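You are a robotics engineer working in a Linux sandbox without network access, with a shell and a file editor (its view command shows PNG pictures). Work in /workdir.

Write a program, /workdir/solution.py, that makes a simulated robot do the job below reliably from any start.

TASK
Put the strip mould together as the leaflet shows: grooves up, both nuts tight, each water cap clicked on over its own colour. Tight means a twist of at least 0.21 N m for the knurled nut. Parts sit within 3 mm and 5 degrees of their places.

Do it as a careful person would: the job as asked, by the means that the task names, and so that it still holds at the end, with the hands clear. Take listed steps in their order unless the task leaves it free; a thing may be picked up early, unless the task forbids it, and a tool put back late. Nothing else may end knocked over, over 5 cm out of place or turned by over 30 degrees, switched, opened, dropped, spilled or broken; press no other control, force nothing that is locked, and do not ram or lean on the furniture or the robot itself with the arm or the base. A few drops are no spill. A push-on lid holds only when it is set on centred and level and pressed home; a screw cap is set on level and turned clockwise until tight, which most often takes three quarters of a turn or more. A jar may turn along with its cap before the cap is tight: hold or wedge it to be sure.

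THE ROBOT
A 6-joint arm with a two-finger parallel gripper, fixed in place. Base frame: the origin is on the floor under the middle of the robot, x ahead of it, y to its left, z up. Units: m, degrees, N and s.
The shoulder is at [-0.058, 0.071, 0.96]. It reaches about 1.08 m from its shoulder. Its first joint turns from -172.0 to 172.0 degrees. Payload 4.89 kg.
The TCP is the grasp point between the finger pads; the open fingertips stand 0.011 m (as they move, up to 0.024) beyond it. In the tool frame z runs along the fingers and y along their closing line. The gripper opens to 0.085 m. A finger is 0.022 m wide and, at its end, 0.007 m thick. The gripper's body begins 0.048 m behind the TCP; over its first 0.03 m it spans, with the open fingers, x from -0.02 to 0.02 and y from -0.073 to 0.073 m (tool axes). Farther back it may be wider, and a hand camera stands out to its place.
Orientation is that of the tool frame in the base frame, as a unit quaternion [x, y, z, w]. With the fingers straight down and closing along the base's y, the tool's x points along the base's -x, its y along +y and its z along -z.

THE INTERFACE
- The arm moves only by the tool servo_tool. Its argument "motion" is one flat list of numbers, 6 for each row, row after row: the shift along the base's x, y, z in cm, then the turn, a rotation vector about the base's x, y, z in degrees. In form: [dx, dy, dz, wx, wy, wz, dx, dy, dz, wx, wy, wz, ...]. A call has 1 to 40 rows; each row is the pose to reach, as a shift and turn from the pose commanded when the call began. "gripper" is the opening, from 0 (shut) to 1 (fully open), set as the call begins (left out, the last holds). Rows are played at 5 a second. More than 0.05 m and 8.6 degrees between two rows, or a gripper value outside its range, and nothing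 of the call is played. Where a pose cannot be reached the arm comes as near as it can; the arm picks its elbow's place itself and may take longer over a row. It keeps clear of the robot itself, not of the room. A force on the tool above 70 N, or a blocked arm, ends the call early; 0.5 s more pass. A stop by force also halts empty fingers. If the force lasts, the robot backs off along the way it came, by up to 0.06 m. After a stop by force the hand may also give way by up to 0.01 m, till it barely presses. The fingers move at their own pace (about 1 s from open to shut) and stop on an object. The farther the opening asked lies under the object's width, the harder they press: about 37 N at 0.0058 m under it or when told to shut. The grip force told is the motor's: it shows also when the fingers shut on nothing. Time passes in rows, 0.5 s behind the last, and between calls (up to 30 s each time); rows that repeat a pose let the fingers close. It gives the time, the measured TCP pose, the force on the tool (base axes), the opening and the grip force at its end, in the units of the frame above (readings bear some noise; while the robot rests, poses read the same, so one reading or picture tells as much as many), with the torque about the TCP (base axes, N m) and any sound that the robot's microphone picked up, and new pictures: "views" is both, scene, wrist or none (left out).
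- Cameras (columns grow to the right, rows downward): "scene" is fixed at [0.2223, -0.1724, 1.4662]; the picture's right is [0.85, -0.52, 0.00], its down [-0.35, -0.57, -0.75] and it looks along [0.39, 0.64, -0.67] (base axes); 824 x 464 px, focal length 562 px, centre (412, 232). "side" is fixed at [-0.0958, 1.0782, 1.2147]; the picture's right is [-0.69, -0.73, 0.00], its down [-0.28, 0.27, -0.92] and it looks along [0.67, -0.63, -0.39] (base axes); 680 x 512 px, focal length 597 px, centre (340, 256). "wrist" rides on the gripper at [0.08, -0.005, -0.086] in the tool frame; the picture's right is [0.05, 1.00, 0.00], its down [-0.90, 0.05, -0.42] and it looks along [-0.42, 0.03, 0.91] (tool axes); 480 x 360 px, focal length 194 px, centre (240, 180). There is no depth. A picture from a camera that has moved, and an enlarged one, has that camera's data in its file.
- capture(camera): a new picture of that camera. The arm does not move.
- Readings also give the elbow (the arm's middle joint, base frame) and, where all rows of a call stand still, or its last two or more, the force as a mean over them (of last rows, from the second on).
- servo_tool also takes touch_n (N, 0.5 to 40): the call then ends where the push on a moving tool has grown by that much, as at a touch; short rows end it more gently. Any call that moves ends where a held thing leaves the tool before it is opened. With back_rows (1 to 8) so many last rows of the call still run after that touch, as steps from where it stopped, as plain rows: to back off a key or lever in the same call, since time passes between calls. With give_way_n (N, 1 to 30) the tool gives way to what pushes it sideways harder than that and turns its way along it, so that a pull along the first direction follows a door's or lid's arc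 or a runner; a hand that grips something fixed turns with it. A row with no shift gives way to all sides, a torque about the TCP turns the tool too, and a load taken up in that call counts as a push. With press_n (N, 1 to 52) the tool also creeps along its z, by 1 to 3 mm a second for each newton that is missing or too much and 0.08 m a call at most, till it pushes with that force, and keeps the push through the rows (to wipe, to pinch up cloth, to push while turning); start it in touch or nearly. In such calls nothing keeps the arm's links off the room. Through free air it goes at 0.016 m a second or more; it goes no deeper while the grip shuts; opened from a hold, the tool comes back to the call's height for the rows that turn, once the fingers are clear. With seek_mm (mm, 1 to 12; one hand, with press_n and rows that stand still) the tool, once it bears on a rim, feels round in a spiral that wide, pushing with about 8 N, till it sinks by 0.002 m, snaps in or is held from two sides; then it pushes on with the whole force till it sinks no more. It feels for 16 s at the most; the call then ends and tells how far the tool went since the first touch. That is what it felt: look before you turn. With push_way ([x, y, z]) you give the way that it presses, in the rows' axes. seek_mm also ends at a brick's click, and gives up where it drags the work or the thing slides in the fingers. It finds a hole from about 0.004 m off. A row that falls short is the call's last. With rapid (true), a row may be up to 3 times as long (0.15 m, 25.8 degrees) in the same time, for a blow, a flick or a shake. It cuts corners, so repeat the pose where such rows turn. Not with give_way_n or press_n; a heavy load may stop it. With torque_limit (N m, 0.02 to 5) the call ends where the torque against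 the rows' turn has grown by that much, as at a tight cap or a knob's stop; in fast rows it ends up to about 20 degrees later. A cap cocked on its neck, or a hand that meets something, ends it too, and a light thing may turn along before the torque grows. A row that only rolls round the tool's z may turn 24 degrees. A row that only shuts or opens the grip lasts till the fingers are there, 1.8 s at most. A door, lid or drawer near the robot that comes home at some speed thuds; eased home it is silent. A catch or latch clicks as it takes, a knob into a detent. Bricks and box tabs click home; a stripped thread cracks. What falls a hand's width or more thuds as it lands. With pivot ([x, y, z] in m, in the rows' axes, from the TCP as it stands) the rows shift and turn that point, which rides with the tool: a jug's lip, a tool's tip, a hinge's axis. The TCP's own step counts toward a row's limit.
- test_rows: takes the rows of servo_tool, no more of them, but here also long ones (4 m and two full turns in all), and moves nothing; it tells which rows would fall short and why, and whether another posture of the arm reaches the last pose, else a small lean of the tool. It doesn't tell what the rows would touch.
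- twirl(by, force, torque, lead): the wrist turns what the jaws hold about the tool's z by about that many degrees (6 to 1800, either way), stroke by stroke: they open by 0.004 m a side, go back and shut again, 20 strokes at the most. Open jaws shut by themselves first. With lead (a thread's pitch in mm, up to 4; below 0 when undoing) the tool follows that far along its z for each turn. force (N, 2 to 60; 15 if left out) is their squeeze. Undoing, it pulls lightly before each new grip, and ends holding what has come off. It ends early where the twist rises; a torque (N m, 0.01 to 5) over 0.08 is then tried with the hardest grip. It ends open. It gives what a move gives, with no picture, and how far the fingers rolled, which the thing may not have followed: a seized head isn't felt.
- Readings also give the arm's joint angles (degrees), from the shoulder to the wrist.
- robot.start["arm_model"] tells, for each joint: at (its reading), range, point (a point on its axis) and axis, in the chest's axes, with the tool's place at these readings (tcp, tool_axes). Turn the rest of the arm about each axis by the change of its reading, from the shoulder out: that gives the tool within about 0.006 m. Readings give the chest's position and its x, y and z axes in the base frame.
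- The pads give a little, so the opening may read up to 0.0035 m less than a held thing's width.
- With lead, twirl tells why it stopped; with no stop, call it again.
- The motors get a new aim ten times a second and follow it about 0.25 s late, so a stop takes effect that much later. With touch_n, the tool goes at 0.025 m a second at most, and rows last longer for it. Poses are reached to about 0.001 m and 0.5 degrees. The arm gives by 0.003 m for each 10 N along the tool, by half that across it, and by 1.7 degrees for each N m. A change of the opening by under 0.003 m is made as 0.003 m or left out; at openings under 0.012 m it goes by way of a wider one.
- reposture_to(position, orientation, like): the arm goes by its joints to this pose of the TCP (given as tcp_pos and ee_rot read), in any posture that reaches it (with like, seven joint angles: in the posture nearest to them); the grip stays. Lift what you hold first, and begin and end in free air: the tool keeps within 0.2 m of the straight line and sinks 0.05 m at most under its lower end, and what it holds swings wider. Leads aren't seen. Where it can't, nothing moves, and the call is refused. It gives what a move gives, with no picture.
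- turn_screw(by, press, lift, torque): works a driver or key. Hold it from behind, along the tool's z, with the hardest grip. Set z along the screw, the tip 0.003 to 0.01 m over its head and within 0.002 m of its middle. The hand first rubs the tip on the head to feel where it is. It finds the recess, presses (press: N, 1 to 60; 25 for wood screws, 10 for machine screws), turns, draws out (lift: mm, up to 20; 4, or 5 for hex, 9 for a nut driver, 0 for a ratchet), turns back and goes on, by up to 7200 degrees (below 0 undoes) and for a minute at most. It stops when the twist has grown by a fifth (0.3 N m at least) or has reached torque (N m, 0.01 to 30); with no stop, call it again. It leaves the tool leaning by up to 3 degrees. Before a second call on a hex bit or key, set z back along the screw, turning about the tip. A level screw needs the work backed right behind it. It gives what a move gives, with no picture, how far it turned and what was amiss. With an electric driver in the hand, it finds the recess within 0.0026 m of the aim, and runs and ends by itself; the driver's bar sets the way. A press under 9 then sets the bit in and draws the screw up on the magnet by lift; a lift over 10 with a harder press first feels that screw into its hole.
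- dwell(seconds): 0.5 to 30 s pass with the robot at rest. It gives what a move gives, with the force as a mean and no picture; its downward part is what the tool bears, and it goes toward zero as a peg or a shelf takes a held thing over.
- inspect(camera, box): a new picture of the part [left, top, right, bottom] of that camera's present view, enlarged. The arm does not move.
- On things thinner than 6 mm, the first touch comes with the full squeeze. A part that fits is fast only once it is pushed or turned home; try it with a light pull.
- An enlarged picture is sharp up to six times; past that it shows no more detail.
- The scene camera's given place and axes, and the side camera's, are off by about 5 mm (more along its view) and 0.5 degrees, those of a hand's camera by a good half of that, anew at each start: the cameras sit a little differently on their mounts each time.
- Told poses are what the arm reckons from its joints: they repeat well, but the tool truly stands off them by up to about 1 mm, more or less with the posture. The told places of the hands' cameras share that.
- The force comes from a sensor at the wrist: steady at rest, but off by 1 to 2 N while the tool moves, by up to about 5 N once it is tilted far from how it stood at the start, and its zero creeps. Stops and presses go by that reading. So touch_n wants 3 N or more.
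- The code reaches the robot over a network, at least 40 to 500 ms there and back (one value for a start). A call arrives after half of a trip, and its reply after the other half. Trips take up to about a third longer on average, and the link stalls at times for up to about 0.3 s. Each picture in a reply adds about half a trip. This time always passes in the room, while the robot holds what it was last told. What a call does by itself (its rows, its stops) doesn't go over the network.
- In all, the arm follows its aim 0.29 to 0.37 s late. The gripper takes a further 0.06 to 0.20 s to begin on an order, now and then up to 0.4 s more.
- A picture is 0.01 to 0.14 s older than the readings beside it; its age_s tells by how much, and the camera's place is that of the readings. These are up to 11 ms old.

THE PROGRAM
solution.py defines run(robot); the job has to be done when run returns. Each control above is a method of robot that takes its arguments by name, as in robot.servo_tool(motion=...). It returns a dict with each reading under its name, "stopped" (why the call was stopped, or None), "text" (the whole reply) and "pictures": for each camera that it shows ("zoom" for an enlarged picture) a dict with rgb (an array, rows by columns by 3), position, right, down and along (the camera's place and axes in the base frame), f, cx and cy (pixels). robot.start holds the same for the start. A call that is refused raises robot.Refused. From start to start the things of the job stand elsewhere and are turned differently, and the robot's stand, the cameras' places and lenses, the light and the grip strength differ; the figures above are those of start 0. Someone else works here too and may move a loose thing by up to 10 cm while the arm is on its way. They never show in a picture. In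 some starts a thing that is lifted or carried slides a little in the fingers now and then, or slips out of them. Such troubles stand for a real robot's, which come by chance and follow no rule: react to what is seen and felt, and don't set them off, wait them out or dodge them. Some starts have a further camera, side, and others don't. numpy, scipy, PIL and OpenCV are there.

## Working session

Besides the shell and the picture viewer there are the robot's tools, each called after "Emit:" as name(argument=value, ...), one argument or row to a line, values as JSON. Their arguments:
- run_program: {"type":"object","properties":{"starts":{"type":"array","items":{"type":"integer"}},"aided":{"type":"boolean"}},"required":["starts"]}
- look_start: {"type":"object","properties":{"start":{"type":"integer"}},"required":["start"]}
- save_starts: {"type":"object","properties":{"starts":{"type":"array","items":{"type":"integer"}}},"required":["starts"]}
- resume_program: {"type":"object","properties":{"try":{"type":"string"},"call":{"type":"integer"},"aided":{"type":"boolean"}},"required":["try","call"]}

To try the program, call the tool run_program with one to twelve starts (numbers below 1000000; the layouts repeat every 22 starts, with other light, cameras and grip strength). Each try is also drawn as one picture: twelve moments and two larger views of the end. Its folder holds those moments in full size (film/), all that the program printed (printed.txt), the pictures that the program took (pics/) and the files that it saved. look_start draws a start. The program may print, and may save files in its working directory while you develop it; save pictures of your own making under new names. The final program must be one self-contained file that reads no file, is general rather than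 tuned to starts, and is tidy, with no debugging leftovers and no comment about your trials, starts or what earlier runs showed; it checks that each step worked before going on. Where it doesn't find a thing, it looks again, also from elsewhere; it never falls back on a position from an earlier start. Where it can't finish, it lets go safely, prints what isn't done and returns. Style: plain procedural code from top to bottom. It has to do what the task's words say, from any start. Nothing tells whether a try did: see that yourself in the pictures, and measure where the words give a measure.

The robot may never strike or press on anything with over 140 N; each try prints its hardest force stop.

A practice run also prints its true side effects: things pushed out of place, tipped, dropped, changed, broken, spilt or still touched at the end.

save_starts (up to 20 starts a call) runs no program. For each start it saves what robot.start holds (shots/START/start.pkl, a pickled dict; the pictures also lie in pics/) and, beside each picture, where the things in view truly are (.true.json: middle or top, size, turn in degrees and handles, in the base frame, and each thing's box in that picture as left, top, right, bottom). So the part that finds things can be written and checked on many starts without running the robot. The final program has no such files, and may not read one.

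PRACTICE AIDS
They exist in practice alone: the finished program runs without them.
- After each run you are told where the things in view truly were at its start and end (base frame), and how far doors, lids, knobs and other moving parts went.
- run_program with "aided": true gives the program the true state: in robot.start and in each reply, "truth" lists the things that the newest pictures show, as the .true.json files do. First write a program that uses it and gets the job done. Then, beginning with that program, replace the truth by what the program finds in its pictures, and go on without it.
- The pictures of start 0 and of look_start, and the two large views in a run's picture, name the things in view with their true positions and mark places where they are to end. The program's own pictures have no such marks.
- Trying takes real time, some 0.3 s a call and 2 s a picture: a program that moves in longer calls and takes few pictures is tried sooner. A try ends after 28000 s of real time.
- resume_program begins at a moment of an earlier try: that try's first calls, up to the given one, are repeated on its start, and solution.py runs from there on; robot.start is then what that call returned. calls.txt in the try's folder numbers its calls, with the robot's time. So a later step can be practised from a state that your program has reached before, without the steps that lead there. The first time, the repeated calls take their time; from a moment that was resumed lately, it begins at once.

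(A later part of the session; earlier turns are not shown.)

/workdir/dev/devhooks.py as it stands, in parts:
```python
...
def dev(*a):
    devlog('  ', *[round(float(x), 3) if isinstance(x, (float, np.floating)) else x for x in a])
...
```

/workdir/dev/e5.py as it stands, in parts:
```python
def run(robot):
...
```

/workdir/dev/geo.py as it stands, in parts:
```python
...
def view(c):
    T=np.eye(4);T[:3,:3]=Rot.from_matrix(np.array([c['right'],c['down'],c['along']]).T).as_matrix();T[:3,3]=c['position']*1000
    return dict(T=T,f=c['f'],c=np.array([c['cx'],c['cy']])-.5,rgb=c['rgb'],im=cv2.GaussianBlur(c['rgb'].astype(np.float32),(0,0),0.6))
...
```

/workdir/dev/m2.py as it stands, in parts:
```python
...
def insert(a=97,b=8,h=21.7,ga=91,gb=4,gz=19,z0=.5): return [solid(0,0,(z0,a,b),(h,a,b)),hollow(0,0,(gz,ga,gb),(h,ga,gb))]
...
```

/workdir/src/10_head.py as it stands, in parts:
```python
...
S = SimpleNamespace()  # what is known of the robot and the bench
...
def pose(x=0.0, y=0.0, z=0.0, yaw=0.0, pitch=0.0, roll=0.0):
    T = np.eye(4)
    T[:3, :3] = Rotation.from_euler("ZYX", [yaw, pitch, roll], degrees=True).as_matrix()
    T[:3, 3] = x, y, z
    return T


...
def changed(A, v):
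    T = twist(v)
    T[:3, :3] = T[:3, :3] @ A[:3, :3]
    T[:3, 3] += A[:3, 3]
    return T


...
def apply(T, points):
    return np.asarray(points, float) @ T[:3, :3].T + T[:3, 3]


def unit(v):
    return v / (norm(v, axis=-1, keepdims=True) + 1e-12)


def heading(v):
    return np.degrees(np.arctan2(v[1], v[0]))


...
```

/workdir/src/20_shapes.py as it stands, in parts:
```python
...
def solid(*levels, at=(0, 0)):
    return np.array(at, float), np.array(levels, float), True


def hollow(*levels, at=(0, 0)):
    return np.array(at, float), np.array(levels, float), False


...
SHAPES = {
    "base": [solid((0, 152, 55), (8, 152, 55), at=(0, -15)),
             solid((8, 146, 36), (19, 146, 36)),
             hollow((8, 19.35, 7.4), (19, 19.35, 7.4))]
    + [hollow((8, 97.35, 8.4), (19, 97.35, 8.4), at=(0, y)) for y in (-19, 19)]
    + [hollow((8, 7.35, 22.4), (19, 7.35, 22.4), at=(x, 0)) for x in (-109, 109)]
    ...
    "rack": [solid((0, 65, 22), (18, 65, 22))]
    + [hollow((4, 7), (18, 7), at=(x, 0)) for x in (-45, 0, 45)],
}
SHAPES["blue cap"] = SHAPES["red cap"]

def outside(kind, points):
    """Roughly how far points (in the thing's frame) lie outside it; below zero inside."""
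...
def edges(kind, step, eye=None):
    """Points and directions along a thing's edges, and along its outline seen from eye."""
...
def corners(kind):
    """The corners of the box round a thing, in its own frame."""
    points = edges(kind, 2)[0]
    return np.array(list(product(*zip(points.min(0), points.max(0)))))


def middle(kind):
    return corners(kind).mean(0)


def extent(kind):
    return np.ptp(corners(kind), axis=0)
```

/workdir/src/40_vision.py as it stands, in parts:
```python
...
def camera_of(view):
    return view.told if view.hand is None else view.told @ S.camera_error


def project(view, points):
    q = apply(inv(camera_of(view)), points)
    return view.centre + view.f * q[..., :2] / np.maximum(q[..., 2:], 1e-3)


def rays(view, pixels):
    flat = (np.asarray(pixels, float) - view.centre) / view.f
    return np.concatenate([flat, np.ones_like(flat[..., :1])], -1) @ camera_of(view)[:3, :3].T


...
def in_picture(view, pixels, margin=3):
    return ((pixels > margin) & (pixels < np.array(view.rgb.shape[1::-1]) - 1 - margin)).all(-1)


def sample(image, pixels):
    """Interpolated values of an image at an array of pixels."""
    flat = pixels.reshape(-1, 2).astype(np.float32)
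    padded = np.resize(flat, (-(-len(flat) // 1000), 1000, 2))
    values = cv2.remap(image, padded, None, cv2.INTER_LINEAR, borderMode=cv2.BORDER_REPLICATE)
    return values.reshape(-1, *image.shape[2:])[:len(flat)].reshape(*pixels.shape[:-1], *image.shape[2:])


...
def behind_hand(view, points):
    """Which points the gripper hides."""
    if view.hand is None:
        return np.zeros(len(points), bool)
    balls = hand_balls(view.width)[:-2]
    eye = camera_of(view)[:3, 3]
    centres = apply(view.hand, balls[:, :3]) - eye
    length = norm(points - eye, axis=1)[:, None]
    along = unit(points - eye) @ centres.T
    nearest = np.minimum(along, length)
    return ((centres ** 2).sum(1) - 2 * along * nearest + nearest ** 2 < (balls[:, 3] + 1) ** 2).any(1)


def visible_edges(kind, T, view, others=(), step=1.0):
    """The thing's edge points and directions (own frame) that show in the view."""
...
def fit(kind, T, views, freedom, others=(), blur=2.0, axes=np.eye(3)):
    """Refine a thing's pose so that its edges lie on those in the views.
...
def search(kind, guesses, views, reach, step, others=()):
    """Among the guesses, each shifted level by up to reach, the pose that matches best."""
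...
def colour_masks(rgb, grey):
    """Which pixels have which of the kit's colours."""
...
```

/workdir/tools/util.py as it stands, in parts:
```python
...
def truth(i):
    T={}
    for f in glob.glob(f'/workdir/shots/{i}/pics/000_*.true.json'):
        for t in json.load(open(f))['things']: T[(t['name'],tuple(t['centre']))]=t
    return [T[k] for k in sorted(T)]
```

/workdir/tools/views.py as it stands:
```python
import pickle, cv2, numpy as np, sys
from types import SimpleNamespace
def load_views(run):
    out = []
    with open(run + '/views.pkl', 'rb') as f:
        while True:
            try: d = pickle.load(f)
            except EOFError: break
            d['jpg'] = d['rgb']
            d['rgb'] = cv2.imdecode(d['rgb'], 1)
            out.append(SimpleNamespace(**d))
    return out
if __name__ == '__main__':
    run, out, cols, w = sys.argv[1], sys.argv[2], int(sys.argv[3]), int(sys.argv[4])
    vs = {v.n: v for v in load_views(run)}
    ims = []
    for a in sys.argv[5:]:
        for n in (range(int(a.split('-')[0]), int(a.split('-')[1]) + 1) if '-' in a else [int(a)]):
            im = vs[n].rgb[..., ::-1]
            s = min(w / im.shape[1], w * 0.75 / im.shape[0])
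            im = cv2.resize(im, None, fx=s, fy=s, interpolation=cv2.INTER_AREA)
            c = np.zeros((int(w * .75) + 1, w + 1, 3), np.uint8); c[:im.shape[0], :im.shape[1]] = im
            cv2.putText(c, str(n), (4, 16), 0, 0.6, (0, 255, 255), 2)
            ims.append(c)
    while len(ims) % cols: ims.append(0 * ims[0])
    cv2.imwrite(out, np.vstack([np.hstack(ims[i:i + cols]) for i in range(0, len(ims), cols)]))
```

Emit:
run_program(
  starts=[3,6,8,12,15,17],
)

```text
start 3: the program ran to its end; ended at 53 s after 108 calls; force stops 0; side effects: none; picture: runs/009_start3/film.png
truly, at the start (base frame, m): mould base middle [0.672, 0.312, 0.772], turned -93.0 degrees; guide pillar middle [0.627, 0.086, 0.775], turned -98.0 degrees; cavity insert middle [0.599, 0.562, 0.754], turned 30.0 degrees; end stop middle [0.615, 0.678, 0.754], turned -171.0 degrees; guide bush middle [0.532, -0.014, 0.753], turned 14.0 degrees; guide pillar middle [0.672, 0.08, 0.775], turned -98.0 degrees; cavity insert middle [0.465, 0.474, 0.754], turned -90.0 degrees; end stop middle [0.74, 0.738, 0.754], turned 26.0 degrees; guide bush middle [0.742, 0.033, 0.753], turned 108.0 degrees; runner block middle [0.502, 0.717, 0.754], turned 104.0 degrees; top plate middle [0.516, 0.322, 0.749], turned -92.0 degrees; sprue bush middle [0.582, -0.043, 0.754], turned -99.0 degrees; locating ring middle [0.517, 0.087, 0.748], turned -162.0 degrees; knurled nut middle [0.472, -0.009, 0.751], turned 166.0 degrees; knurled nut middle [0.501, -0.074, 0.751], turned -90.0 degrees; blue water cap middle [0.566, 0.179, 0.752], turned 6.0 degrees
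truly, at the end (base frame, m): mould base middle [0.672, 0.312, 0.772], turned -93.0 degrees; guide pillar middle [0.627, 0.086, 0.775], turned -98.0 degrees; cavity insert middle [0.599, 0.562, 0.754], turned 30.0 degrees; end stop middle [0.615, 0.678, 0.754], turned -171.0 degrees; guide bush middle [0.532, -0.014, 0.753], turned 14.0 degrees; guide pillar middle [0.672, 0.08, 0.775], turned -98.0 degrees; cavity insert middle [0.465, 0.474, 0.754], turned -90.0 degrees; end stop middle [0.74, 0.738, 0.754], turned 26.0 degrees; guide bush middle [0.742, 0.033, 0.753], turned 108.0 degrees; runner block middle [0.502, 0.717, 0.754], turned 104.0 degrees; top plate middle [0.516, 0.322, 0.749], turned -92.0 degrees; sprue bush middle [0.582, -0.043, 0.754], turned -99.0 degrees; locating ring middle [0.517, 0.087, 0.748], turned -162.0 degrees; knurled nut middle [0.472, -0.009, 0.751], turned 166.0 degrees; knurled nut middle [0.501, -0.074, 0.751], turned -90.0 degrees; blue water cap middle [0.566, 0.179, 0.752], turned 6.0 degrees

start 6: the program ran to its end; ended at 84 s after 108 calls; force stops 0; side effects: none; picture: runs/009_start6/film.png
truly, at the start (base frame, m): mould base middle [0.67, 0.382, 0.774], turned -84.0 degrees; guide pillar middle [0.681, 0.182, 0.778], turned 117.0 degrees; cavity insert middle [0.558, 0.58, 0.758], turned -11.0 degrees; end stop middle [0.7, 0.7, 0.758], turned 112.0 degrees; guide bush middle [0.752, 0.722, 0.757], turned 5.0 degrees; guide pillar middle [0.723, 0.19, 0.778], turned -59.0 degrees; cavity insert middle [0.711, 0.647, 0.758], turned 13.0 degrees; end stop middle [0.555, 0.025, 0.758], turned -148.0 degrees; guide bush middle [0.855, 0.152, 0.757], turned -45.0 degrees; runner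 block middle [0.726, 0.113, 0.758], turned -64.0 degrees; top plate middle [0.53, 0.38, 0.753], turned 100.0 degrees; sprue bush middle [0.762, 0.054, 0.758], turned 131.0 degrees; locating ring middle [0.925, 0.091, 0.751], turned 63.0 degrees; knurled nut middle [0.572, 0.139, 0.754], turned 166.0 degrees; knurled nut middle [0.768, 0.774, 0.754], turned 132.0 degrees; blue water cap middle [0.505, 0.211, 0.756], turned -126.0 degrees
truly, at the end (base frame, m): mould base middle [0.67, 0.382, 0.774], turned -84.0 degrees; guide pillar middle [0.681, 0.182, 0.778], turned 117.0 degrees; cavity insert middle [0.558, 0.58, 0.758], turned -11.0 degrees; end stop middle [0.7, 0.7, 0.758], turned 112.0 degrees; guide bush middle [0.752, 0.722, 0.757], turned 5.0 degrees; guide pillar middle [0.723, 0.19, 0.778], turned -59.0 degrees; cavity insert middle [0.711, 0.647, 0.758], turned 13.0 degrees; end stop middle [0.555, 0.025, 0.758], turned -148.0 degrees; guide bush middle [0.855, 0.152, 0.757], turned -45.0 degrees; runner block middle [0.726, 0.113, 0.758], turned -64.0 degrees; top plate middle [0.53, 0.38, 0.753], turned 100.0 degrees; sprue bush middle [0.762, 0.054, 0.758], turned 131.0 degrees; locating ring middle [0.925, 0.091, 0.751], turned 63.0 degrees; knurled nut middle [0.572, 0.139, 0.754], turned 166.0 degrees; knurled nut middle [0.768, 0.774, 0.754], turned 132.0 degrees; blue water cap middle [0.505, 0.211, 0.756], turned -126.0 degrees

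start 8: the program ran to its end; ended at 66 s after 113 calls; force stops 0; side effects: none; picture: runs/009_start8/film.png
truly, at the start (base frame, m): mould base middle [0.625, 0.464, 0.778], turned -88.0 degrees; guide pillar middle [0.646, 0.269, 0.782], turned -86.0 degrees; cavity insert middle [0.536, 0.705, 0.76], turned -14.0 degrees; end stop middle [0.414, 0.583, 0.76], turned -30.0 degrees; guide bush middle [0.48, 0.293, 0.759], turned -15.0 degrees; guide pillar middle [0.691, 0.272, 0.782], turned -86.0 degrees; cavity insert middle [0.502, 0.854, 0.76], turned -19.0 degrees; end stop middle [0.781, 0.76, 0.76], turned 60.0 degrees; guide bush middle [0.503, 0.144, 0.759], turned 43.0 degrees; runner block middle [0.442, 0.422, 0.76], turned -82.0 degrees; top plate middle [0.504, 0.498, 0.755], turned -82.0 degrees; sprue bush middle [0.768, 0.227, 0.76], turned -136.0 degrees; locating ring middle [0.63, 0.105, 0.754], turned -55.0 degrees; knurled nut middle [0.743, 0.157, 0.757], turned 68.0 degrees; knurled nut middle [0.507, 0.203, 0.757], turned -74.0 degrees; blue water cap middle [0.716, 0.459, 0.759], turned 155.0 degrees
truly, at the end (base frame, m): mould base middle [0.625, 0.464, 0.778], turned -88.0 degrees; guide pillar middle [0.646, 0.269, 0.782], turned -86.0 degrees; cavity insert middle [0.536, 0.705, 0.76], turned -14.0 degrees; end stop middle [0.414, 0.583, 0.76], turned -30.0 degrees; guide bush middle [0.48, 0.293, 0.759], turned -15.0 degrees; guide pillar middle [0.691, 0.272, 0.782], turned -86.0 degrees; cavity insert middle [0.502, 0.854, 0.76], turned -19.0 degrees; end stop middle [0.781, 0.76, 0.76], turned 60.0 degrees; guide bush middle [0.503, 0.144, 0.759], turned 43.0 degrees; runner block middle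 [0.442, 0.422, 0.76], turned -82.0 degrees; top plate middle [0.504, 0.498, 0.755], turned -82.0 degrees; sprue bush middle [0.768, 0.227, 0.76], turned -136.0 degrees; locating ring middle [0.63, 0.105, 0.754], turned -55.0 degrees; knurled nut middle [0.743, 0.157, 0.757], turned 68.0 degrees; knurled nut middle [0.507, 0.203, 0.757], turned -74.0 degrees; blue water cap middle [0.716, 0.459, 0.759], turned 155.0 degrees

start 12: the program ran to its end; ended at 92 s after 110 calls; force stops 0; side effects: none; picture: runs/009_start12/film.png
truly, at the start (base frame, m): mould base middle [0.676, 0.466, 0.759], turned -74.0 degrees; guide pillar middle [0.704, 0.259, 0.763], turned 33.0 degrees; cavity insert middle [0.605, 0.657, 0.742], turned 5.0 degrees; end stop middle [0.478, 0.848, 0.742], turned -10.0 degrees; guide bush middle [0.852, 0.206, 0.741], turned 49.0 degrees; guide pillar middle [0.748, 0.258, 0.763], turned 38.0 degrees; cavity insert middle [0.678, 0.753, 0.742], turned 13.0 degrees; end stop middle [0.527, 0.869, 0.742], turned 26.0 degrees; guide bush middle [0.72, 0.196, 0.741], turned 6.0 degrees; runner block middle [0.913, 0.148, 0.742], turned 117.0 degrees; top plate middle [0.546, 0.408, 0.737], turned -80.0 degrees; sprue bush middle [0.786, 0.158, 0.742], turned -147.0 degrees; locating ring middle [0.555, 0.213, 0.736], turned -11.0 degrees; knurled nut middle [0.514, 0.177, 0.739], turned -87.0 degrees; knurled nut middle [0.546, 0.111, 0.739], turned 45.0 degrees; blue water cap middle [0.512, 0.804, 0.74], turned -60.0 degrees
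truly, at the end (base frame, m): mould base middle [0.676, 0.466, 0.759], turned -74.0 degrees; guide pillar middle [0.704, 0.259, 0.763], turned 33.0 degrees; cavity insert middle [0.605, 0.657, 0.742], turned 5.0 degrees; end stop middle [0.478, 0.848, 0.742], turned -10.0 degrees; guide bush middle [0.852, 0.206, 0.741], turned 49.0 degrees; guide pillar middle [0.748, 0.258, 0.763], turned 38.0 degrees; cavity insert middle [0.678, 0.753, 0.742], turned 13.0 degrees; end stop middle [0.527, 0.869, 0.742], turned 26.0 degrees; guide bush middle [0.72, 0.196, 0.741], turned 6.0 degrees; runner block middle [0.913, 0.148, 0.742], turned 117.0 degrees; top plate middle [0.546, 0.408, 0.737], turned -80.0 degrees; sprue bush middle [0.786, 0.158, 0.742], turned -147.0 degrees; locating ring middle [0.555, 0.213, 0.736], turned -11.0 degrees; knurled nut middle [0.514, 0.177, 0.739], turned -87.0 degrees; knurled nut middle [0.546, 0.111, 0.739], turned 45.0 degrees; blue water cap middle [0.512, 0.804, 0.74], turned -60.0 degrees

start 15: the program ran to its end; ended at 64 s after 108 calls; force stops 0; side effects: none; picture: runs/009_start15/film.png
truly, at the start (base frame, m): mould base middle [0.732, 0.312, 0.772], turned -90.0 degrees; guide pillar middle [0.71, 0.086, 0.776], turned -95.0 degrees; cavity insert middle [0.696, 0.509, 0.754], turned -6.0 degrees; end stop middle [0.912, 0.611, 0.754], turned -160.0 degrees; guide bush middle [0.613, 0.128, 0.753], turned 148.0 degrees; guide pillar middle [0.755, 0.082, 0.776], turned -95.0 degrees; cavity insert middle [0.773, 0.548, 0.754], turned 0.0 degrees; end stop middle [0.532, 0.467, 0.754], turned 40.0 degrees; guide bush middle [0.517, 0.184, 0.753], turned -128.0 degrees; runner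 block middle [0.531, 0.364, 0.754], turned 159.0 degrees; top plate middle [0.6, 0.314, 0.749], turned -95.0 degrees; sprue bush middle [0.843, 0.012, 0.754], turned -53.0 degrees; locating ring middle [0.526, 0.124, 0.748], turned 79.0 degrees; knurled nut middle [0.658, -0.013, 0.751], turned 97.0 degrees; knurled nut middle [0.523, -0.052, 0.751], turned 121.0 degrees; blue water cap middle [0.553, 0.406, 0.752], turned -62.0 degrees
truly, at the end (base frame, m): mould base middle [0.732, 0.312, 0.772], turned -90.0 degrees; guide pillar middle [0.71, 0.086, 0.776], turned -95.0 degrees; cavity insert middle [0.696, 0.509, 0.754], turned -6.0 degrees; end stop middle [0.912, 0.611, 0.754], turned -160.0 degrees; guide bush middle [0.613, 0.128, 0.753], turned 148.0 degrees; guide pillar middle [0.755, 0.082, 0.776], turned -95.0 degrees; cavity insert middle [0.773, 0.548, 0.754], turned 0.0 degrees; end stop middle [0.532, 0.467, 0.754], turned 40.0 degrees; guide bush middle [0.517, 0.184, 0.753], turned -128.0 degrees; runner block middle [0.531, 0.364, 0.754], turned 159.0 degrees; top plate middle [0.6, 0.314, 0.749], turned -95.0 degrees; sprue bush middle [0.843, 0.012, 0.754], turned -53.0 degrees; locating ring middle [0.526, 0.124, 0.748], turned 79.0 degrees; knurled nut middle [0.658, -0.013, 0.751], turned 97.0 degrees; knurled nut middle [0.523, -0.052, 0.751], turned 121.0 degrees; blue water cap middle [0.553, 0.406, 0.752], turned -62.0 degrees

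start 17: the program ran to its end; ended at 73 s after 108 calls; force stops 0; side effects: none; picture: runs/009_start17/film.png
truly, at the start (base frame, m): mould base middle [0.669, 0.445, 0.77], turned -86.0 degrees; guide pillar middle [0.659, 0.248, 0.774], turned -85.0 degrees; cavity insert middle [0.525, 0.652, 0.753], turned 20.0 degrees; end stop middle [0.559, 0.743, 0.753], turned -158.0 degrees; guide bush middle [0.488, 0.184, 0.752], turned 38.0 degrees; guide pillar middle [0.703, 0.252, 0.774], turned -85.0 degrees; cavity insert middle [0.697, 0.767, 0.753], turned 28.0 degrees; end stop middle [0.662, 0.653, 0.753], turned 89.0 degrees; guide bush middle [0.708, 0.201, 0.752], turned -87.0 degrees; runner block middle [0.585, 0.861, 0.753], turned 85.0 degrees; top plate middle [0.487, 0.444, 0.748], turned -91.0 degrees; sprue bush middle [0.547, 0.172, 0.753], turned -147.0 degrees; locating ring middle [0.789, 0.167, 0.747], turned -4.0 degrees; knurled nut middle [0.539, 0.232, 0.749], turned -141.0 degrees; knurled nut middle [0.551, 0.119, 0.749], turned -116.0 degrees; blue water cap middle [0.468, 0.123, 0.751], turned -37.0 degrees
truly, at the end (base frame, m): mould base middle [0.669, 0.445, 0.77], turned -86.0 degrees; guide pillar middle [0.659, 0.248, 0.774], turned -85.0 degrees; cavity insert middle [0.525, 0.652, 0.753], turned 20.0 degrees; end stop middle [0.559, 0.743, 0.753], turned -158.0 degrees; guide bush middle [0.488, 0.184, 0.752], turned 38.0 degrees; guide pillar middle [0.703, 0.252, 0.774], turned -85.0 degrees; cavity insert middle [0.697, 0.767, 0.753], turned 28.0 degrees; end stop middle [0.662, 0.653, 0.753], turned 89.0 degrees; guide bush middle [0.708, 0.201, 0.752], turned -87.0 degrees; runner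 block middle [0.585, 0.861, 0.753], turned 85.0 degrees; top plate middle [0.487, 0.444, 0.748], turned -91.0 degrees; sprue bush middle [0.547, 0.172, 0.753], turned -147.0 degrees; locating ring middle [0.789, 0.167, 0.747], turned -4.0 degrees; knurled nut middle [0.539, 0.232, 0.749], turned -141.0 degrees; knurled nut middle [0.551, 0.119, 0.749], turned -116.0 degrees; blue water cap middle [0.468, 0.123, 0.751], turned -37.0 degrees
```

```bash
cd /workdir && grep -h adjust runs/009_start*/dev.log | awk 'NR%6==0' ; cat > dev/off.py <<'EOF'
"""offline harness: exec(open('dev/off.py').read())"""
import glob, sys, pickle, json
sys.path.insert(0, '/workdir/tools')
from views import load_views
import util
for _f in sorted(glob.glob('/workdir/src/[1-9]*.py')):
    exec(compile(open(_f).read(), _f, 'exec'))
exec(open('/workdir/dev/devhooks.py').read())
def devlog(*a): print(*a)
def restore(run, upto=None):
    k = int(run.split('start')[-1])
    vs = load_views(run)
    v = vs[-1] if upto is None else [v for v in vs if v.n == upto][0]
    S.__dict__.clear(); S.__dict__.update(v.state)
    return k, {v.n: v for v in vs}
def true_things(k):
    out = []
    for t in util.truth(k % 22):
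        out.append((t['name'], np.array(t['centre']) * 1000, t))
    return out
def overlay(view, things, scale=1.0, crop=None):
    im = view.rgb[..., ::-1].copy()
    im = cv2.resize(im, None, fx=scale, fy=scale, interpolation=cv2.INTER_CUBIC)
    for kind, T in things:
        p, w = visible_edges(kind, T, view, [], 1.5)
        for u in (project(view, apply(T, p)) + 0.5) * scale - 0.5:
            cv2.circle(im, tuple((u * 16).round().astype(int)), 6, (0, 255, 0), -1, cv2.LINE_AA, 4)
    return im
EOF
python3 - <<'EOF'
exec(open('/workdir/dev/off.py').read())
for k in (3,6,8,12,15,17):
    _, vs = restore(f'/workdir/runs/009_start{k}')
    tt = true_things(k)
    b=[t for t in tt if 'base' in t[0]][0]
    print(k, S.scale, np.array(b[2]['size']), b[2]['size'][0]/304*1000, [t[2]['size'] for t in tt if 'plate' in t[0]])
print(set(t[0] for k in range(22) for t in true_things(k)))
EOF
python3 tools/views.py runs/009_start8 /tmp/a.png 3 640 9-17
```

```text
   adjust [689.86 469.58 731.27 -74.25   0.97  -1.81  -1.46   2.63  -0.09   0.15  -0.36] rms 0.122
   adjust [746.98 312.17 743.54 -89.44   1.01  -0.84  -2.81  -2.59  -0.17  -0.11  -0.  ] rms 0.096
   adjust [683.11 446.2  741.96 -85.94   0.98   0.99  -4.09  -1.85   0.01   0.25   0.18] rms 0.119
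   adjust [687.24 311.59 743.16 -92.93   0.99   0.94   0.2   -5.11   0.17  -0.04  -0.06] rms 0.06
   adjust [684.09 383.19 746.96 -83.59   0.95   0.24   2.67  -2.96   0.09   0.14   0.27] rms 0.084
   adjust [639.21 464.21 749.32 -88.23   1.01   0.67  -0.37   9.08   0.15  -0.13  -0.09] rms 0.118
3 0.9952718777257827 [0.3  0.11 0.06] 0.9967105263157894 [[0.291, 0.056, 0.012]]
6 0.9554403194868688 [0.29 0.11 0.06] 0.9605263157894737 [[0.28, 0.054, 0.012]]
8 1.0071655274711107 [0.31 0.11 0.06] 1.0098684210526314 [[0.295, 0.057, 0.012]]
12 0.9694458118614903 [0.29 0.11 0.06] 0.9703947368421052 [[0.284, 0.054, 0.012]]
15 1.006012341863886 [0.31 0.11 0.06] 1.006578947368421 [[0.294, 0.056, 0.012]]
17 0.9803084220526541 [0.3  0.11 0.06] 0.9835526315789473 [[0.287, 0.055, 0.012]]
{'end stop', 'sprue bush', 'locating ring', 'mould base', 'top plate', 'cavity insert', 'guide bush', 'knurled nut', 'guide pillar', 'runner block', 'blue water cap'}Traceback (most recent call last):
  File "/workdir/tools/views.py", line 19, in <module>
    im = vs[n].rgb[..., ::-1]
         ~~^^^
KeyError: 16
```

```bash
cd /workdir && cat > dev/t2.py <<'EOF'
exec(open('/workdir/dev/off.py').read())
k, vs = restore(sys.argv[1])
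views = [vs[n] for n in sorted(vs)[-7:]]
xs, ys = np.arange(-650, 550, 1.0), np.arange(380, -400, -1.0)
grid = apply(S.base, np.dstack(np.meshgrid(xs, ys) + (np.full((len(ys), len(xs)), 8.0),)))
ims=[]
for v in views:
    px = project(v, grid)
    ok = in_picture(v, px)
    hid = behind_hand(v, grid[::6, ::6].reshape(-1, 3)).reshape(grid[::6, ::6].shape[:2])
    hid = cv2.resize(cv2.dilate(hid.astype(np.uint8), np.ones((3,3))), grid.shape[1::-1]) > 0
    im = sample(v.rgb, px)
    im[~ok] = 0
    im[hid & ok] = im[hid & ok] // 2 + np.uint8([60,0,0])
    ims.append(cv2.resize(im[..., ::-1], None, fx=0.53, fy=0.53, interpolation=cv2.INTER_AREA))
ims += [0*ims[0]]*2
cv2.imwrite('/tmp/a.png', np.vstack([np.hstack(ims[i:i+3]) for i in (0,3,6)]))
EOF
python3 dev/t2.py runs/009_start8
```

```text
(no output)
```

View /tmp/a.png

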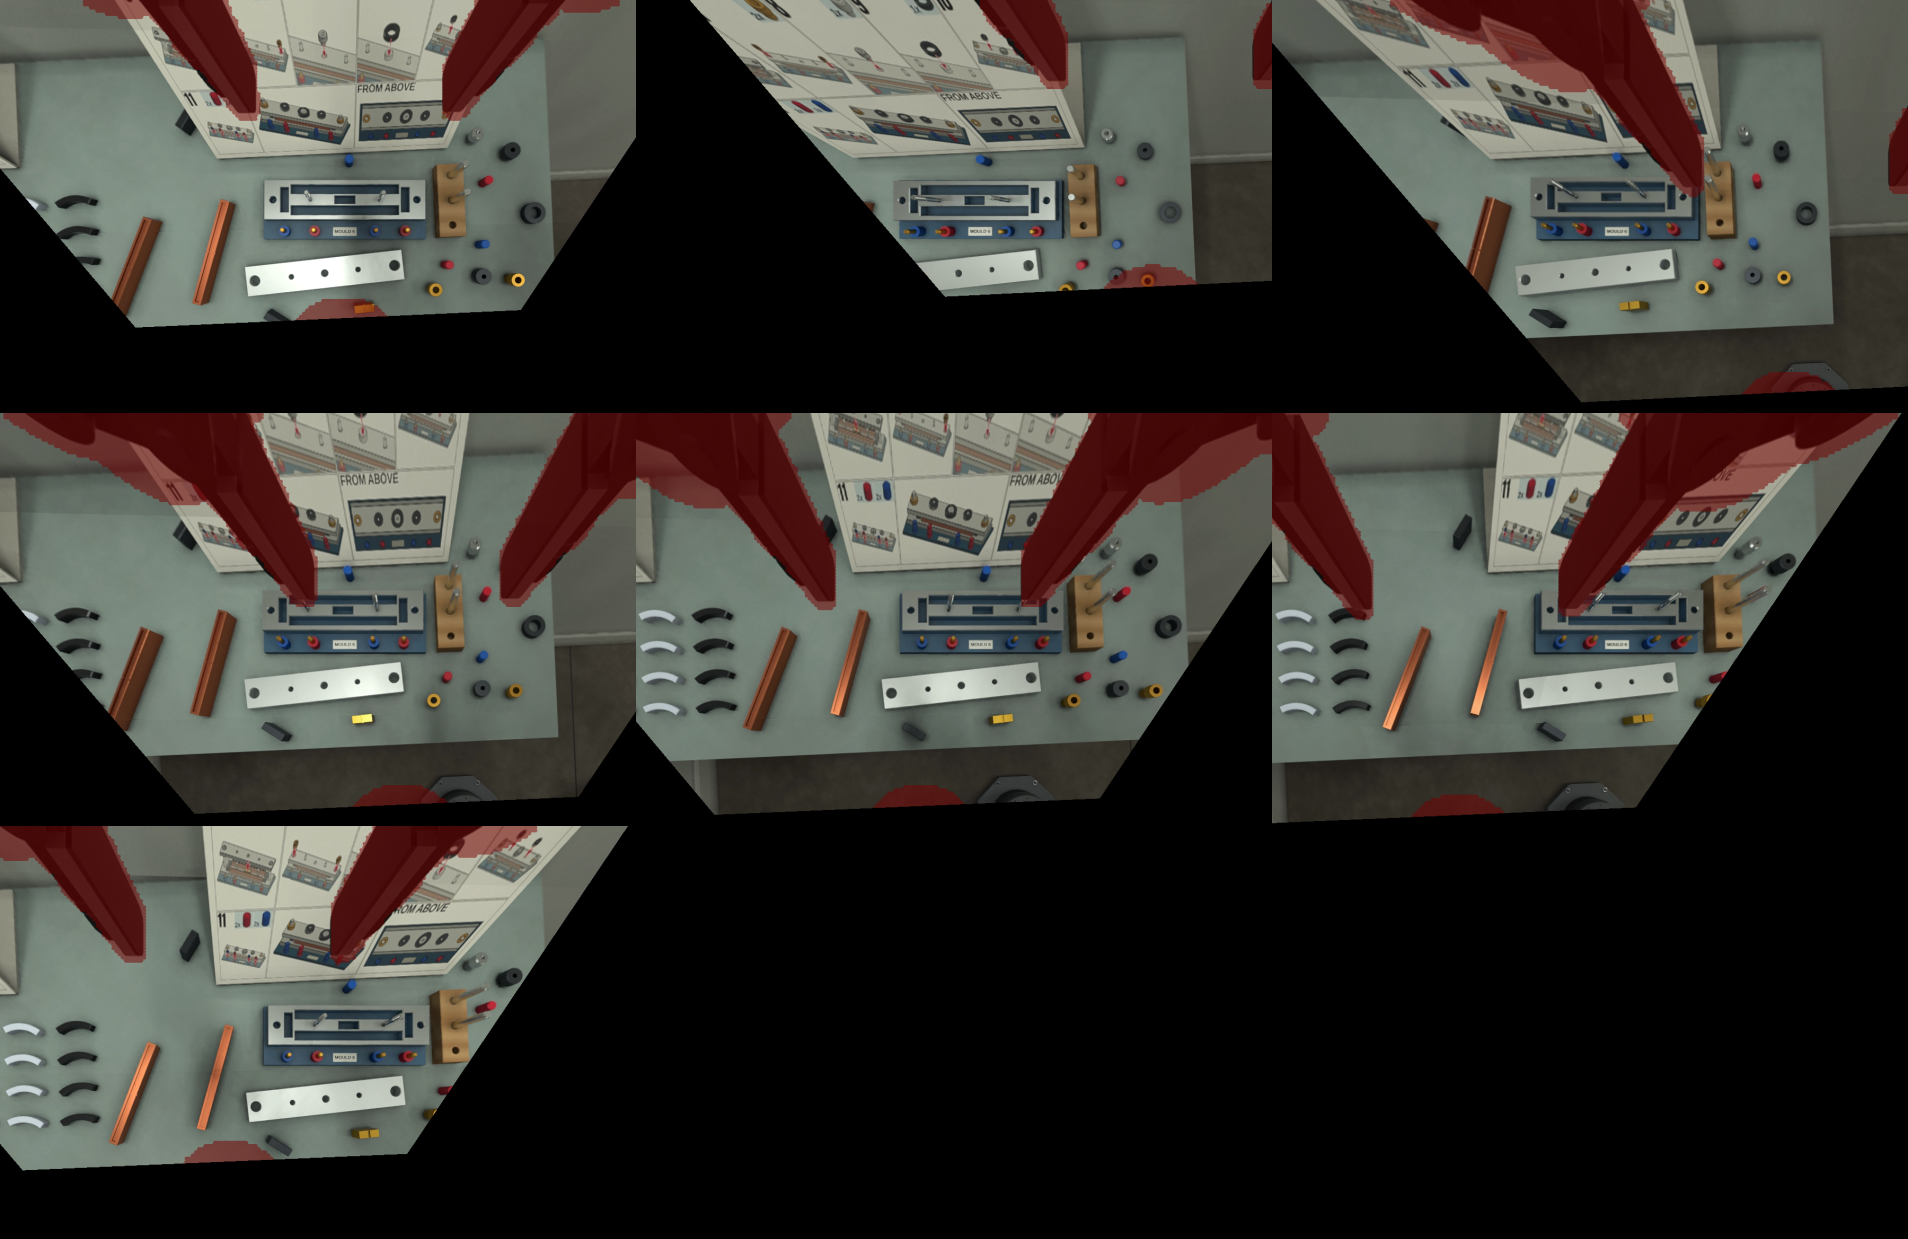

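```bash
cd /workdir && sed -i 's/nearest = np.minimum(along, length)/nearest = np.clip(along, 0, length)/' src/40_vision.py && python3 tools/views.py runs/009_start8 /tmp/a.png 2 900 1 9 10 15; cat shots/8/pics/000_scene.true.json | head -c 600
```

```text
{"time_s": 0.0, "things": [{"name": "mould base", "centre": [0.625, 0.464, 0.778], "size": [0.307, 0.111, 0.058], "yaw": -88.0, "tilt": 0, "foot_top_z": [0.749, 0.807], "box": [274, 156, 448, 277]}, {"name": "guide pillar", "centre": [0.646, 0.269, 0.782], "size": [0.012, 0.012, 0.058], "yaw": -86.0, "tilt": 0, "foot_top_z": [0.753, 0.811], "box": [447, 149, 456, 165]}, {"name": "cavity insert", "centre": [0.536, 0.705, 0.76], "size": [0.196, 0.016, 0.022], "yaw": -14.0, "tilt": 0, "foot_top_z": [0.749, 0.772], "box": [243, 255, 269, 367]}, {"name": "end stop", "centre": [0.414, 0.583, 0.76], 
```

View /tmp/a.png

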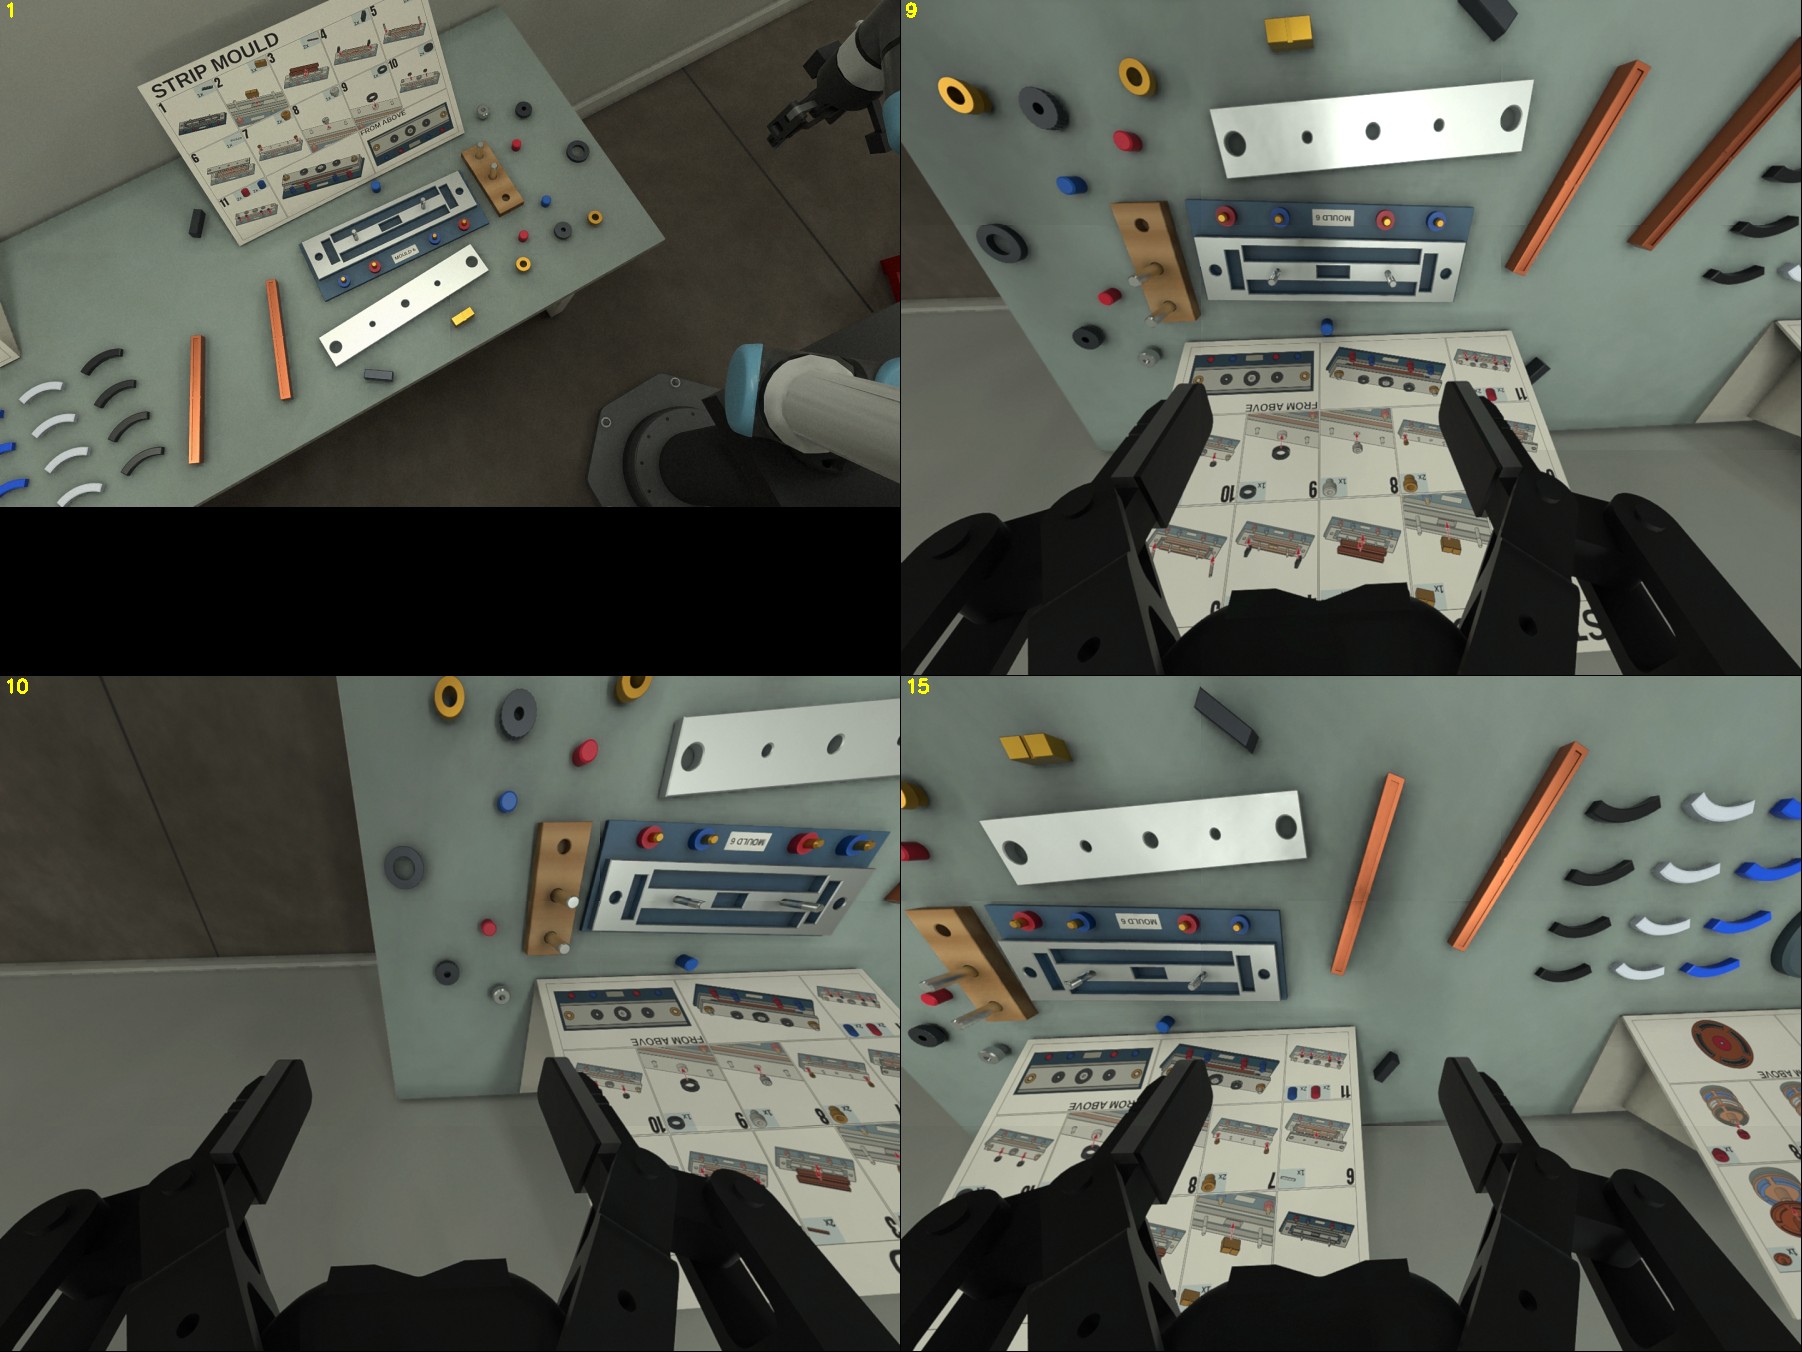

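```bash
cd /workdir && cat > /tmp/t.py <<'EOF'
exec(open('/workdir/dev/off.py').read())
k, vs = restore('runs/009_start8')
def tri(obs):
    A=np.zeros((3,3));b=np.zeros(3)
    for n,(u,v) in obs:
        d=unit(rays(vs[n],np.array([u,v])/0.625)); e=camera_of(vs[n])[:3,3]
        P=np.eye(3)-np.outer(d,d);A+=P;b+=P@e
    return np.linalg.solve(A,b)
B=inv(S.base)
L=tri([(9,(610,331)),(10,(863,293)),(15,(454,351))]); R=tri([(9,(285,342)),(10,(537,304)),(15,(128,364))])
print(apply(B,L),apply(B,R),norm(L-R))
T=pose(*(L+R)/2,yaw=heading(R-L))
def onplane(n,uv,x,s=0.625):
    d=unit(rays(vs[n],np.array(uv)/s))@T[:3,:3]; e=apply(inv(T),camera_of(vs[n])[:3,3])
    return e+d*(x-e[0])/d[0]
w=norm(L-R)/2
for p in (onplane(9,(677,485),-w),onplane(1,(138,85),-w,900/1648),onplane(10,(520,417),w),onplane(15,(39,495),w)):
    print(p, np.degrees(np.arctan2(p[1],p[2])), norm(p[1:]))
EOF
python3 /tmp/t.py
```

```text
[-242.58   82.85    7.53] [194.06 103.76   5.44] 437.142167072924
[-218.57   82.58  171.38] 25.727308829035714 190.23649017443282
[-218.57  145.19  293.29] 26.33724186712823 327.2657573036676
[218.57 203.37  -4.66] 91.3135458164591 203.4232967524512
[218.57  63.39 142.62] 23.96343648933824 156.07220384916678
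```

```bash
cd /workdir && python3 - <<'EOF'
p='src/20_shapes.py'; s=open(p).read()
s=s.replace('''    + [hollow((4, 7), (18, 7), at=(x, 0)) for x in (-45, 0, 45)],
}''','''    + [hollow((4, 7), (18, 7), at=(x, 0)) for x in (-45, 0, 45)],
    "leaflet": [solid((0, 218, 164), (3, 218, 164))],
}''')
open(p,'w').write(s)
EOF
cat > src/60_survey.py <<'EOF'
# ---------------------------------------------------------------- finding the parts

CELL = 2.0  # of the bench map
COLOUR = {"leaflet": "light", "top plate": "light", "rack": "wood", "cavity insert": "copper",
          "red cap": "red", "blue cap": "blue", "guide bush": "brass", "runner block": "brass",
          "locating ring": "plain", "knurled nut": "plain", "end stop": "plain",
          "sprue bush": "plain", "guide pillar": "plain"}


def cells(shape=(400, 610)):
    """Offsets from the middle of a map with so many cells, at the height where it cuts things."""
    y, x = (np.indices(shape) - (np.array(shape)[:, None, None] - 1) / 2) * CELL
    return np.dstack([x, y, 0 * x + 7])


def bench_maps(views):
    """For each colour, and for bare bench: in what share of the views each cell shows it."""
    grid = apply(S.bench, cells())
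    sums, total = {}, 1e-9
    for view in views:
        pixels = project(view, grid)
        hidden = behind_hand(view, grid[::4, ::4].reshape(-1, 3)).reshape(grid[::4, ::4, 0].shape)
        hidden = cv2.resize(cv2.dilate(hidden.astype(np.uint8), None), grid.shape[1::-1]) > 0
        card = np.zeros(view.rgb.shape[:2], np.uint8)
        for thing in S.things:
            if thing.kind == "leaflet":
                outline = project(view, apply(thing.pose, corners("leaflet"))).clip(-1e4, 1e4)
                cv2.fillConvexPoly(card, cv2.convexHull(outline.astype(np.int32)), 1)
        seen = in_picture(view, pixels) & ~hidden & (sample(card, pixels) == 0)
        weight = seen / norm(grid - camera_of(view)[:3, 3], axis=2) ** 2 * 1e5
        rgb = sample(cv2.GaussianBlur(view.rgb, (0, 0), 0.8), pixels).astype(np.float32)
        middle_of_bench = seen & (norm((cells()[..., :2] - (0, -80)) / (2, 1), axis=2) < 220)
        if middle_of_bench.sum() < 500:
            continue
        plain = np.median(rgb[middle_of_bench], axis=0) + 8
        tone = np.log((rgb + 8) / plain)
        for tolerance in (0.3, 0.16, 0.12):
            bare = (abs(tone.mean(2)) < tolerance) & (np.ptp(tone, axis=2) < 0.1) & seen
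            spread = cv2.blur(np.dstack([tone * bare[..., None], bare]), (41, 41))
            tone -= spread[..., :3] / (spread[..., 3:] + 0.02)
        masks = colour_masks(rgb, np.sqrt(plain / plain.mean()))
        masks = {name: mask & ~bare for name, mask in masks.items()}
        masks.update(bare=bare, light=masks["plain"] & (tone.mean(2) > -0.1))
        for name, mask in masks.items():
            sums[name] = sums.get(name, 0) + weight * mask
        total = total + weight
    return {name: (value / total).astype(np.float32) for name, value in sums.items()}


def is_round(kind, T=np.eye(4)):
    """Whether the thing, lying so, looks the same from all sides."""
    return SHAPES[kind][0][1].shape[1] == 2 and abs(T[2, 2]) > 0.99


def footprint(kind, T, shape, margin=0.0):
    """The cells of a map of that shape which the thing covers; T is from the map's middle."""
    outline = apply(T, edges(kind, 3)[0])[:, :2] / CELL + (np.array(shape[::-1]) - 1) / 2
    mask = np.zeros(shape, np.uint8)
    cv2.fillConvexPoly(mask, cv2.convexHull((outline * 16).astype(np.int32)), 1, shift=4)
    return ndimage.distance_transform_edt(mask == 0) * CELL <= margin


def prospects(kind, rest, colour_map, allowed, count):
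    """The poses where the map looks most like the thing in this resting position."""
    size = norm(np.ptp(apply(rest, corners(kind)), axis=0)[:2])
    shape = (int(size / CELL / 2) * 2 + 9,) * 2
    yaws = [0] if is_round(kind, rest) else np.arange(-90, 90, np.clip(600 / size, 3, 15))
    matches = []
    for yaw in yaws:
        inner, outer = (footprint(kind, pose(yaw=yaw) @ rest, shape, margin) for margin in (0, 6))
        rim = outer & ~inner
        matches.append(cv2.filter2D(colour_map, -1, inner / inner.sum() - 0.8 * rim / rim.sum()))
    best, best_yaw = np.max(matches, axis=0) * allowed, np.argmax(matches, axis=0)
    found = []
    while len(found) < count and best.max() > 0.12:
        i, j = np.unravel_index(best.argmax(), best.shape)
        T = pose(*cells()[i, j, :2], yaw=yaws[best_yaw[i, j]]) @ rest
        found.append((best[i, j], S.bench @ T))
        best[footprint(kind, T, best.shape, 4)] = 0
    return found


def nearest_views(views, point, count):
    seeing = [view for view in views if in_picture(view, project(view, point), 10)
              and not behind_hand(view, point[None])[0]]
    return sorted(seeing, key=lambda view: norm(camera_of(view)[:3, 3] - point))[:count]


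def scenery(without=None):
    return [(thing.kind, thing.pose) for thing in S.things if thing is not without]


def discover(kind, count, views, maps, rests):
    """Poses of up to count things of a kind that lie on the bench and are not yet known."""
    allowed = np.ones(maps["bare"].shape, bool)
    for other, T in scenery():
        allowed &= ~footprint(other, inv(S.bench) @ T, allowed.shape, 2)
    rated = []
    for rest in rests:
        for match, T in prospects(kind, rest, maps[COLOUR[kind]] * allowed, allowed, count + 4):
            near = nearest_views(views, apply(T, middle(kind)), 4)
            turns = [0] if is_round(kind, T) else np.linspace(-1, 1, 5) * min(12, 500 / extent(kind).max())
            T = search(kind, [changed(T, [0, 0, 0, 0, 0, turn]) for turn in turns], near, 5, 1, scenery())
            T, score = fit(kind, T, near, [3, 3, 0, 0, 0, 0 if is_round(kind, T) else 5], scenery(), 1)
            dev(kind, match, score, (inv(S.bench) @ T)[:2, 3].round())  #dev
            rated.append((score + 0.3 * match, score, T))
    found = []
    for _, score, T in sorted(rated, key=lambda entry: -entry[0]):
        if score > 0.3 and all(outside(kind, apply(inv(U) @ T, middle(kind))) > 6 for U in found):
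            found.append(T)
    return found[:count]


EOF
cat > dev/t3.py <<'EOF'
exec(open('/workdir/dev/off.py').read())
k, vs = restore(sys.argv[1])
views = [vs[n] for n in sorted(vs)[-7:]]
S.bench = S.base @ pose(-40)
S.things=[SimpleNamespace(kind='base', pose=S.base)]
t0=time.time()
maps = bench_maps(views)
print('maps', time.time()-t0)
def show(maps):
    names=list(maps)
    ims=[(maps[n][::-1]*255).astype(np.uint8) for n in names]
    for im,n in zip(ims,names): cv2.putText(im,n,(4,20),0,0.7,128,2)
    ims+=[0*ims[0]]*(9-len(ims))
    cv2.imwrite('/tmp/a.png', np.vstack([np.hstack(ims[i:i+3]) for i in (0,3,6)]))
show(maps)
EOF
python3 dev/t3.py runs/009_start8
```

```text
maps 0.9160151481628418
```

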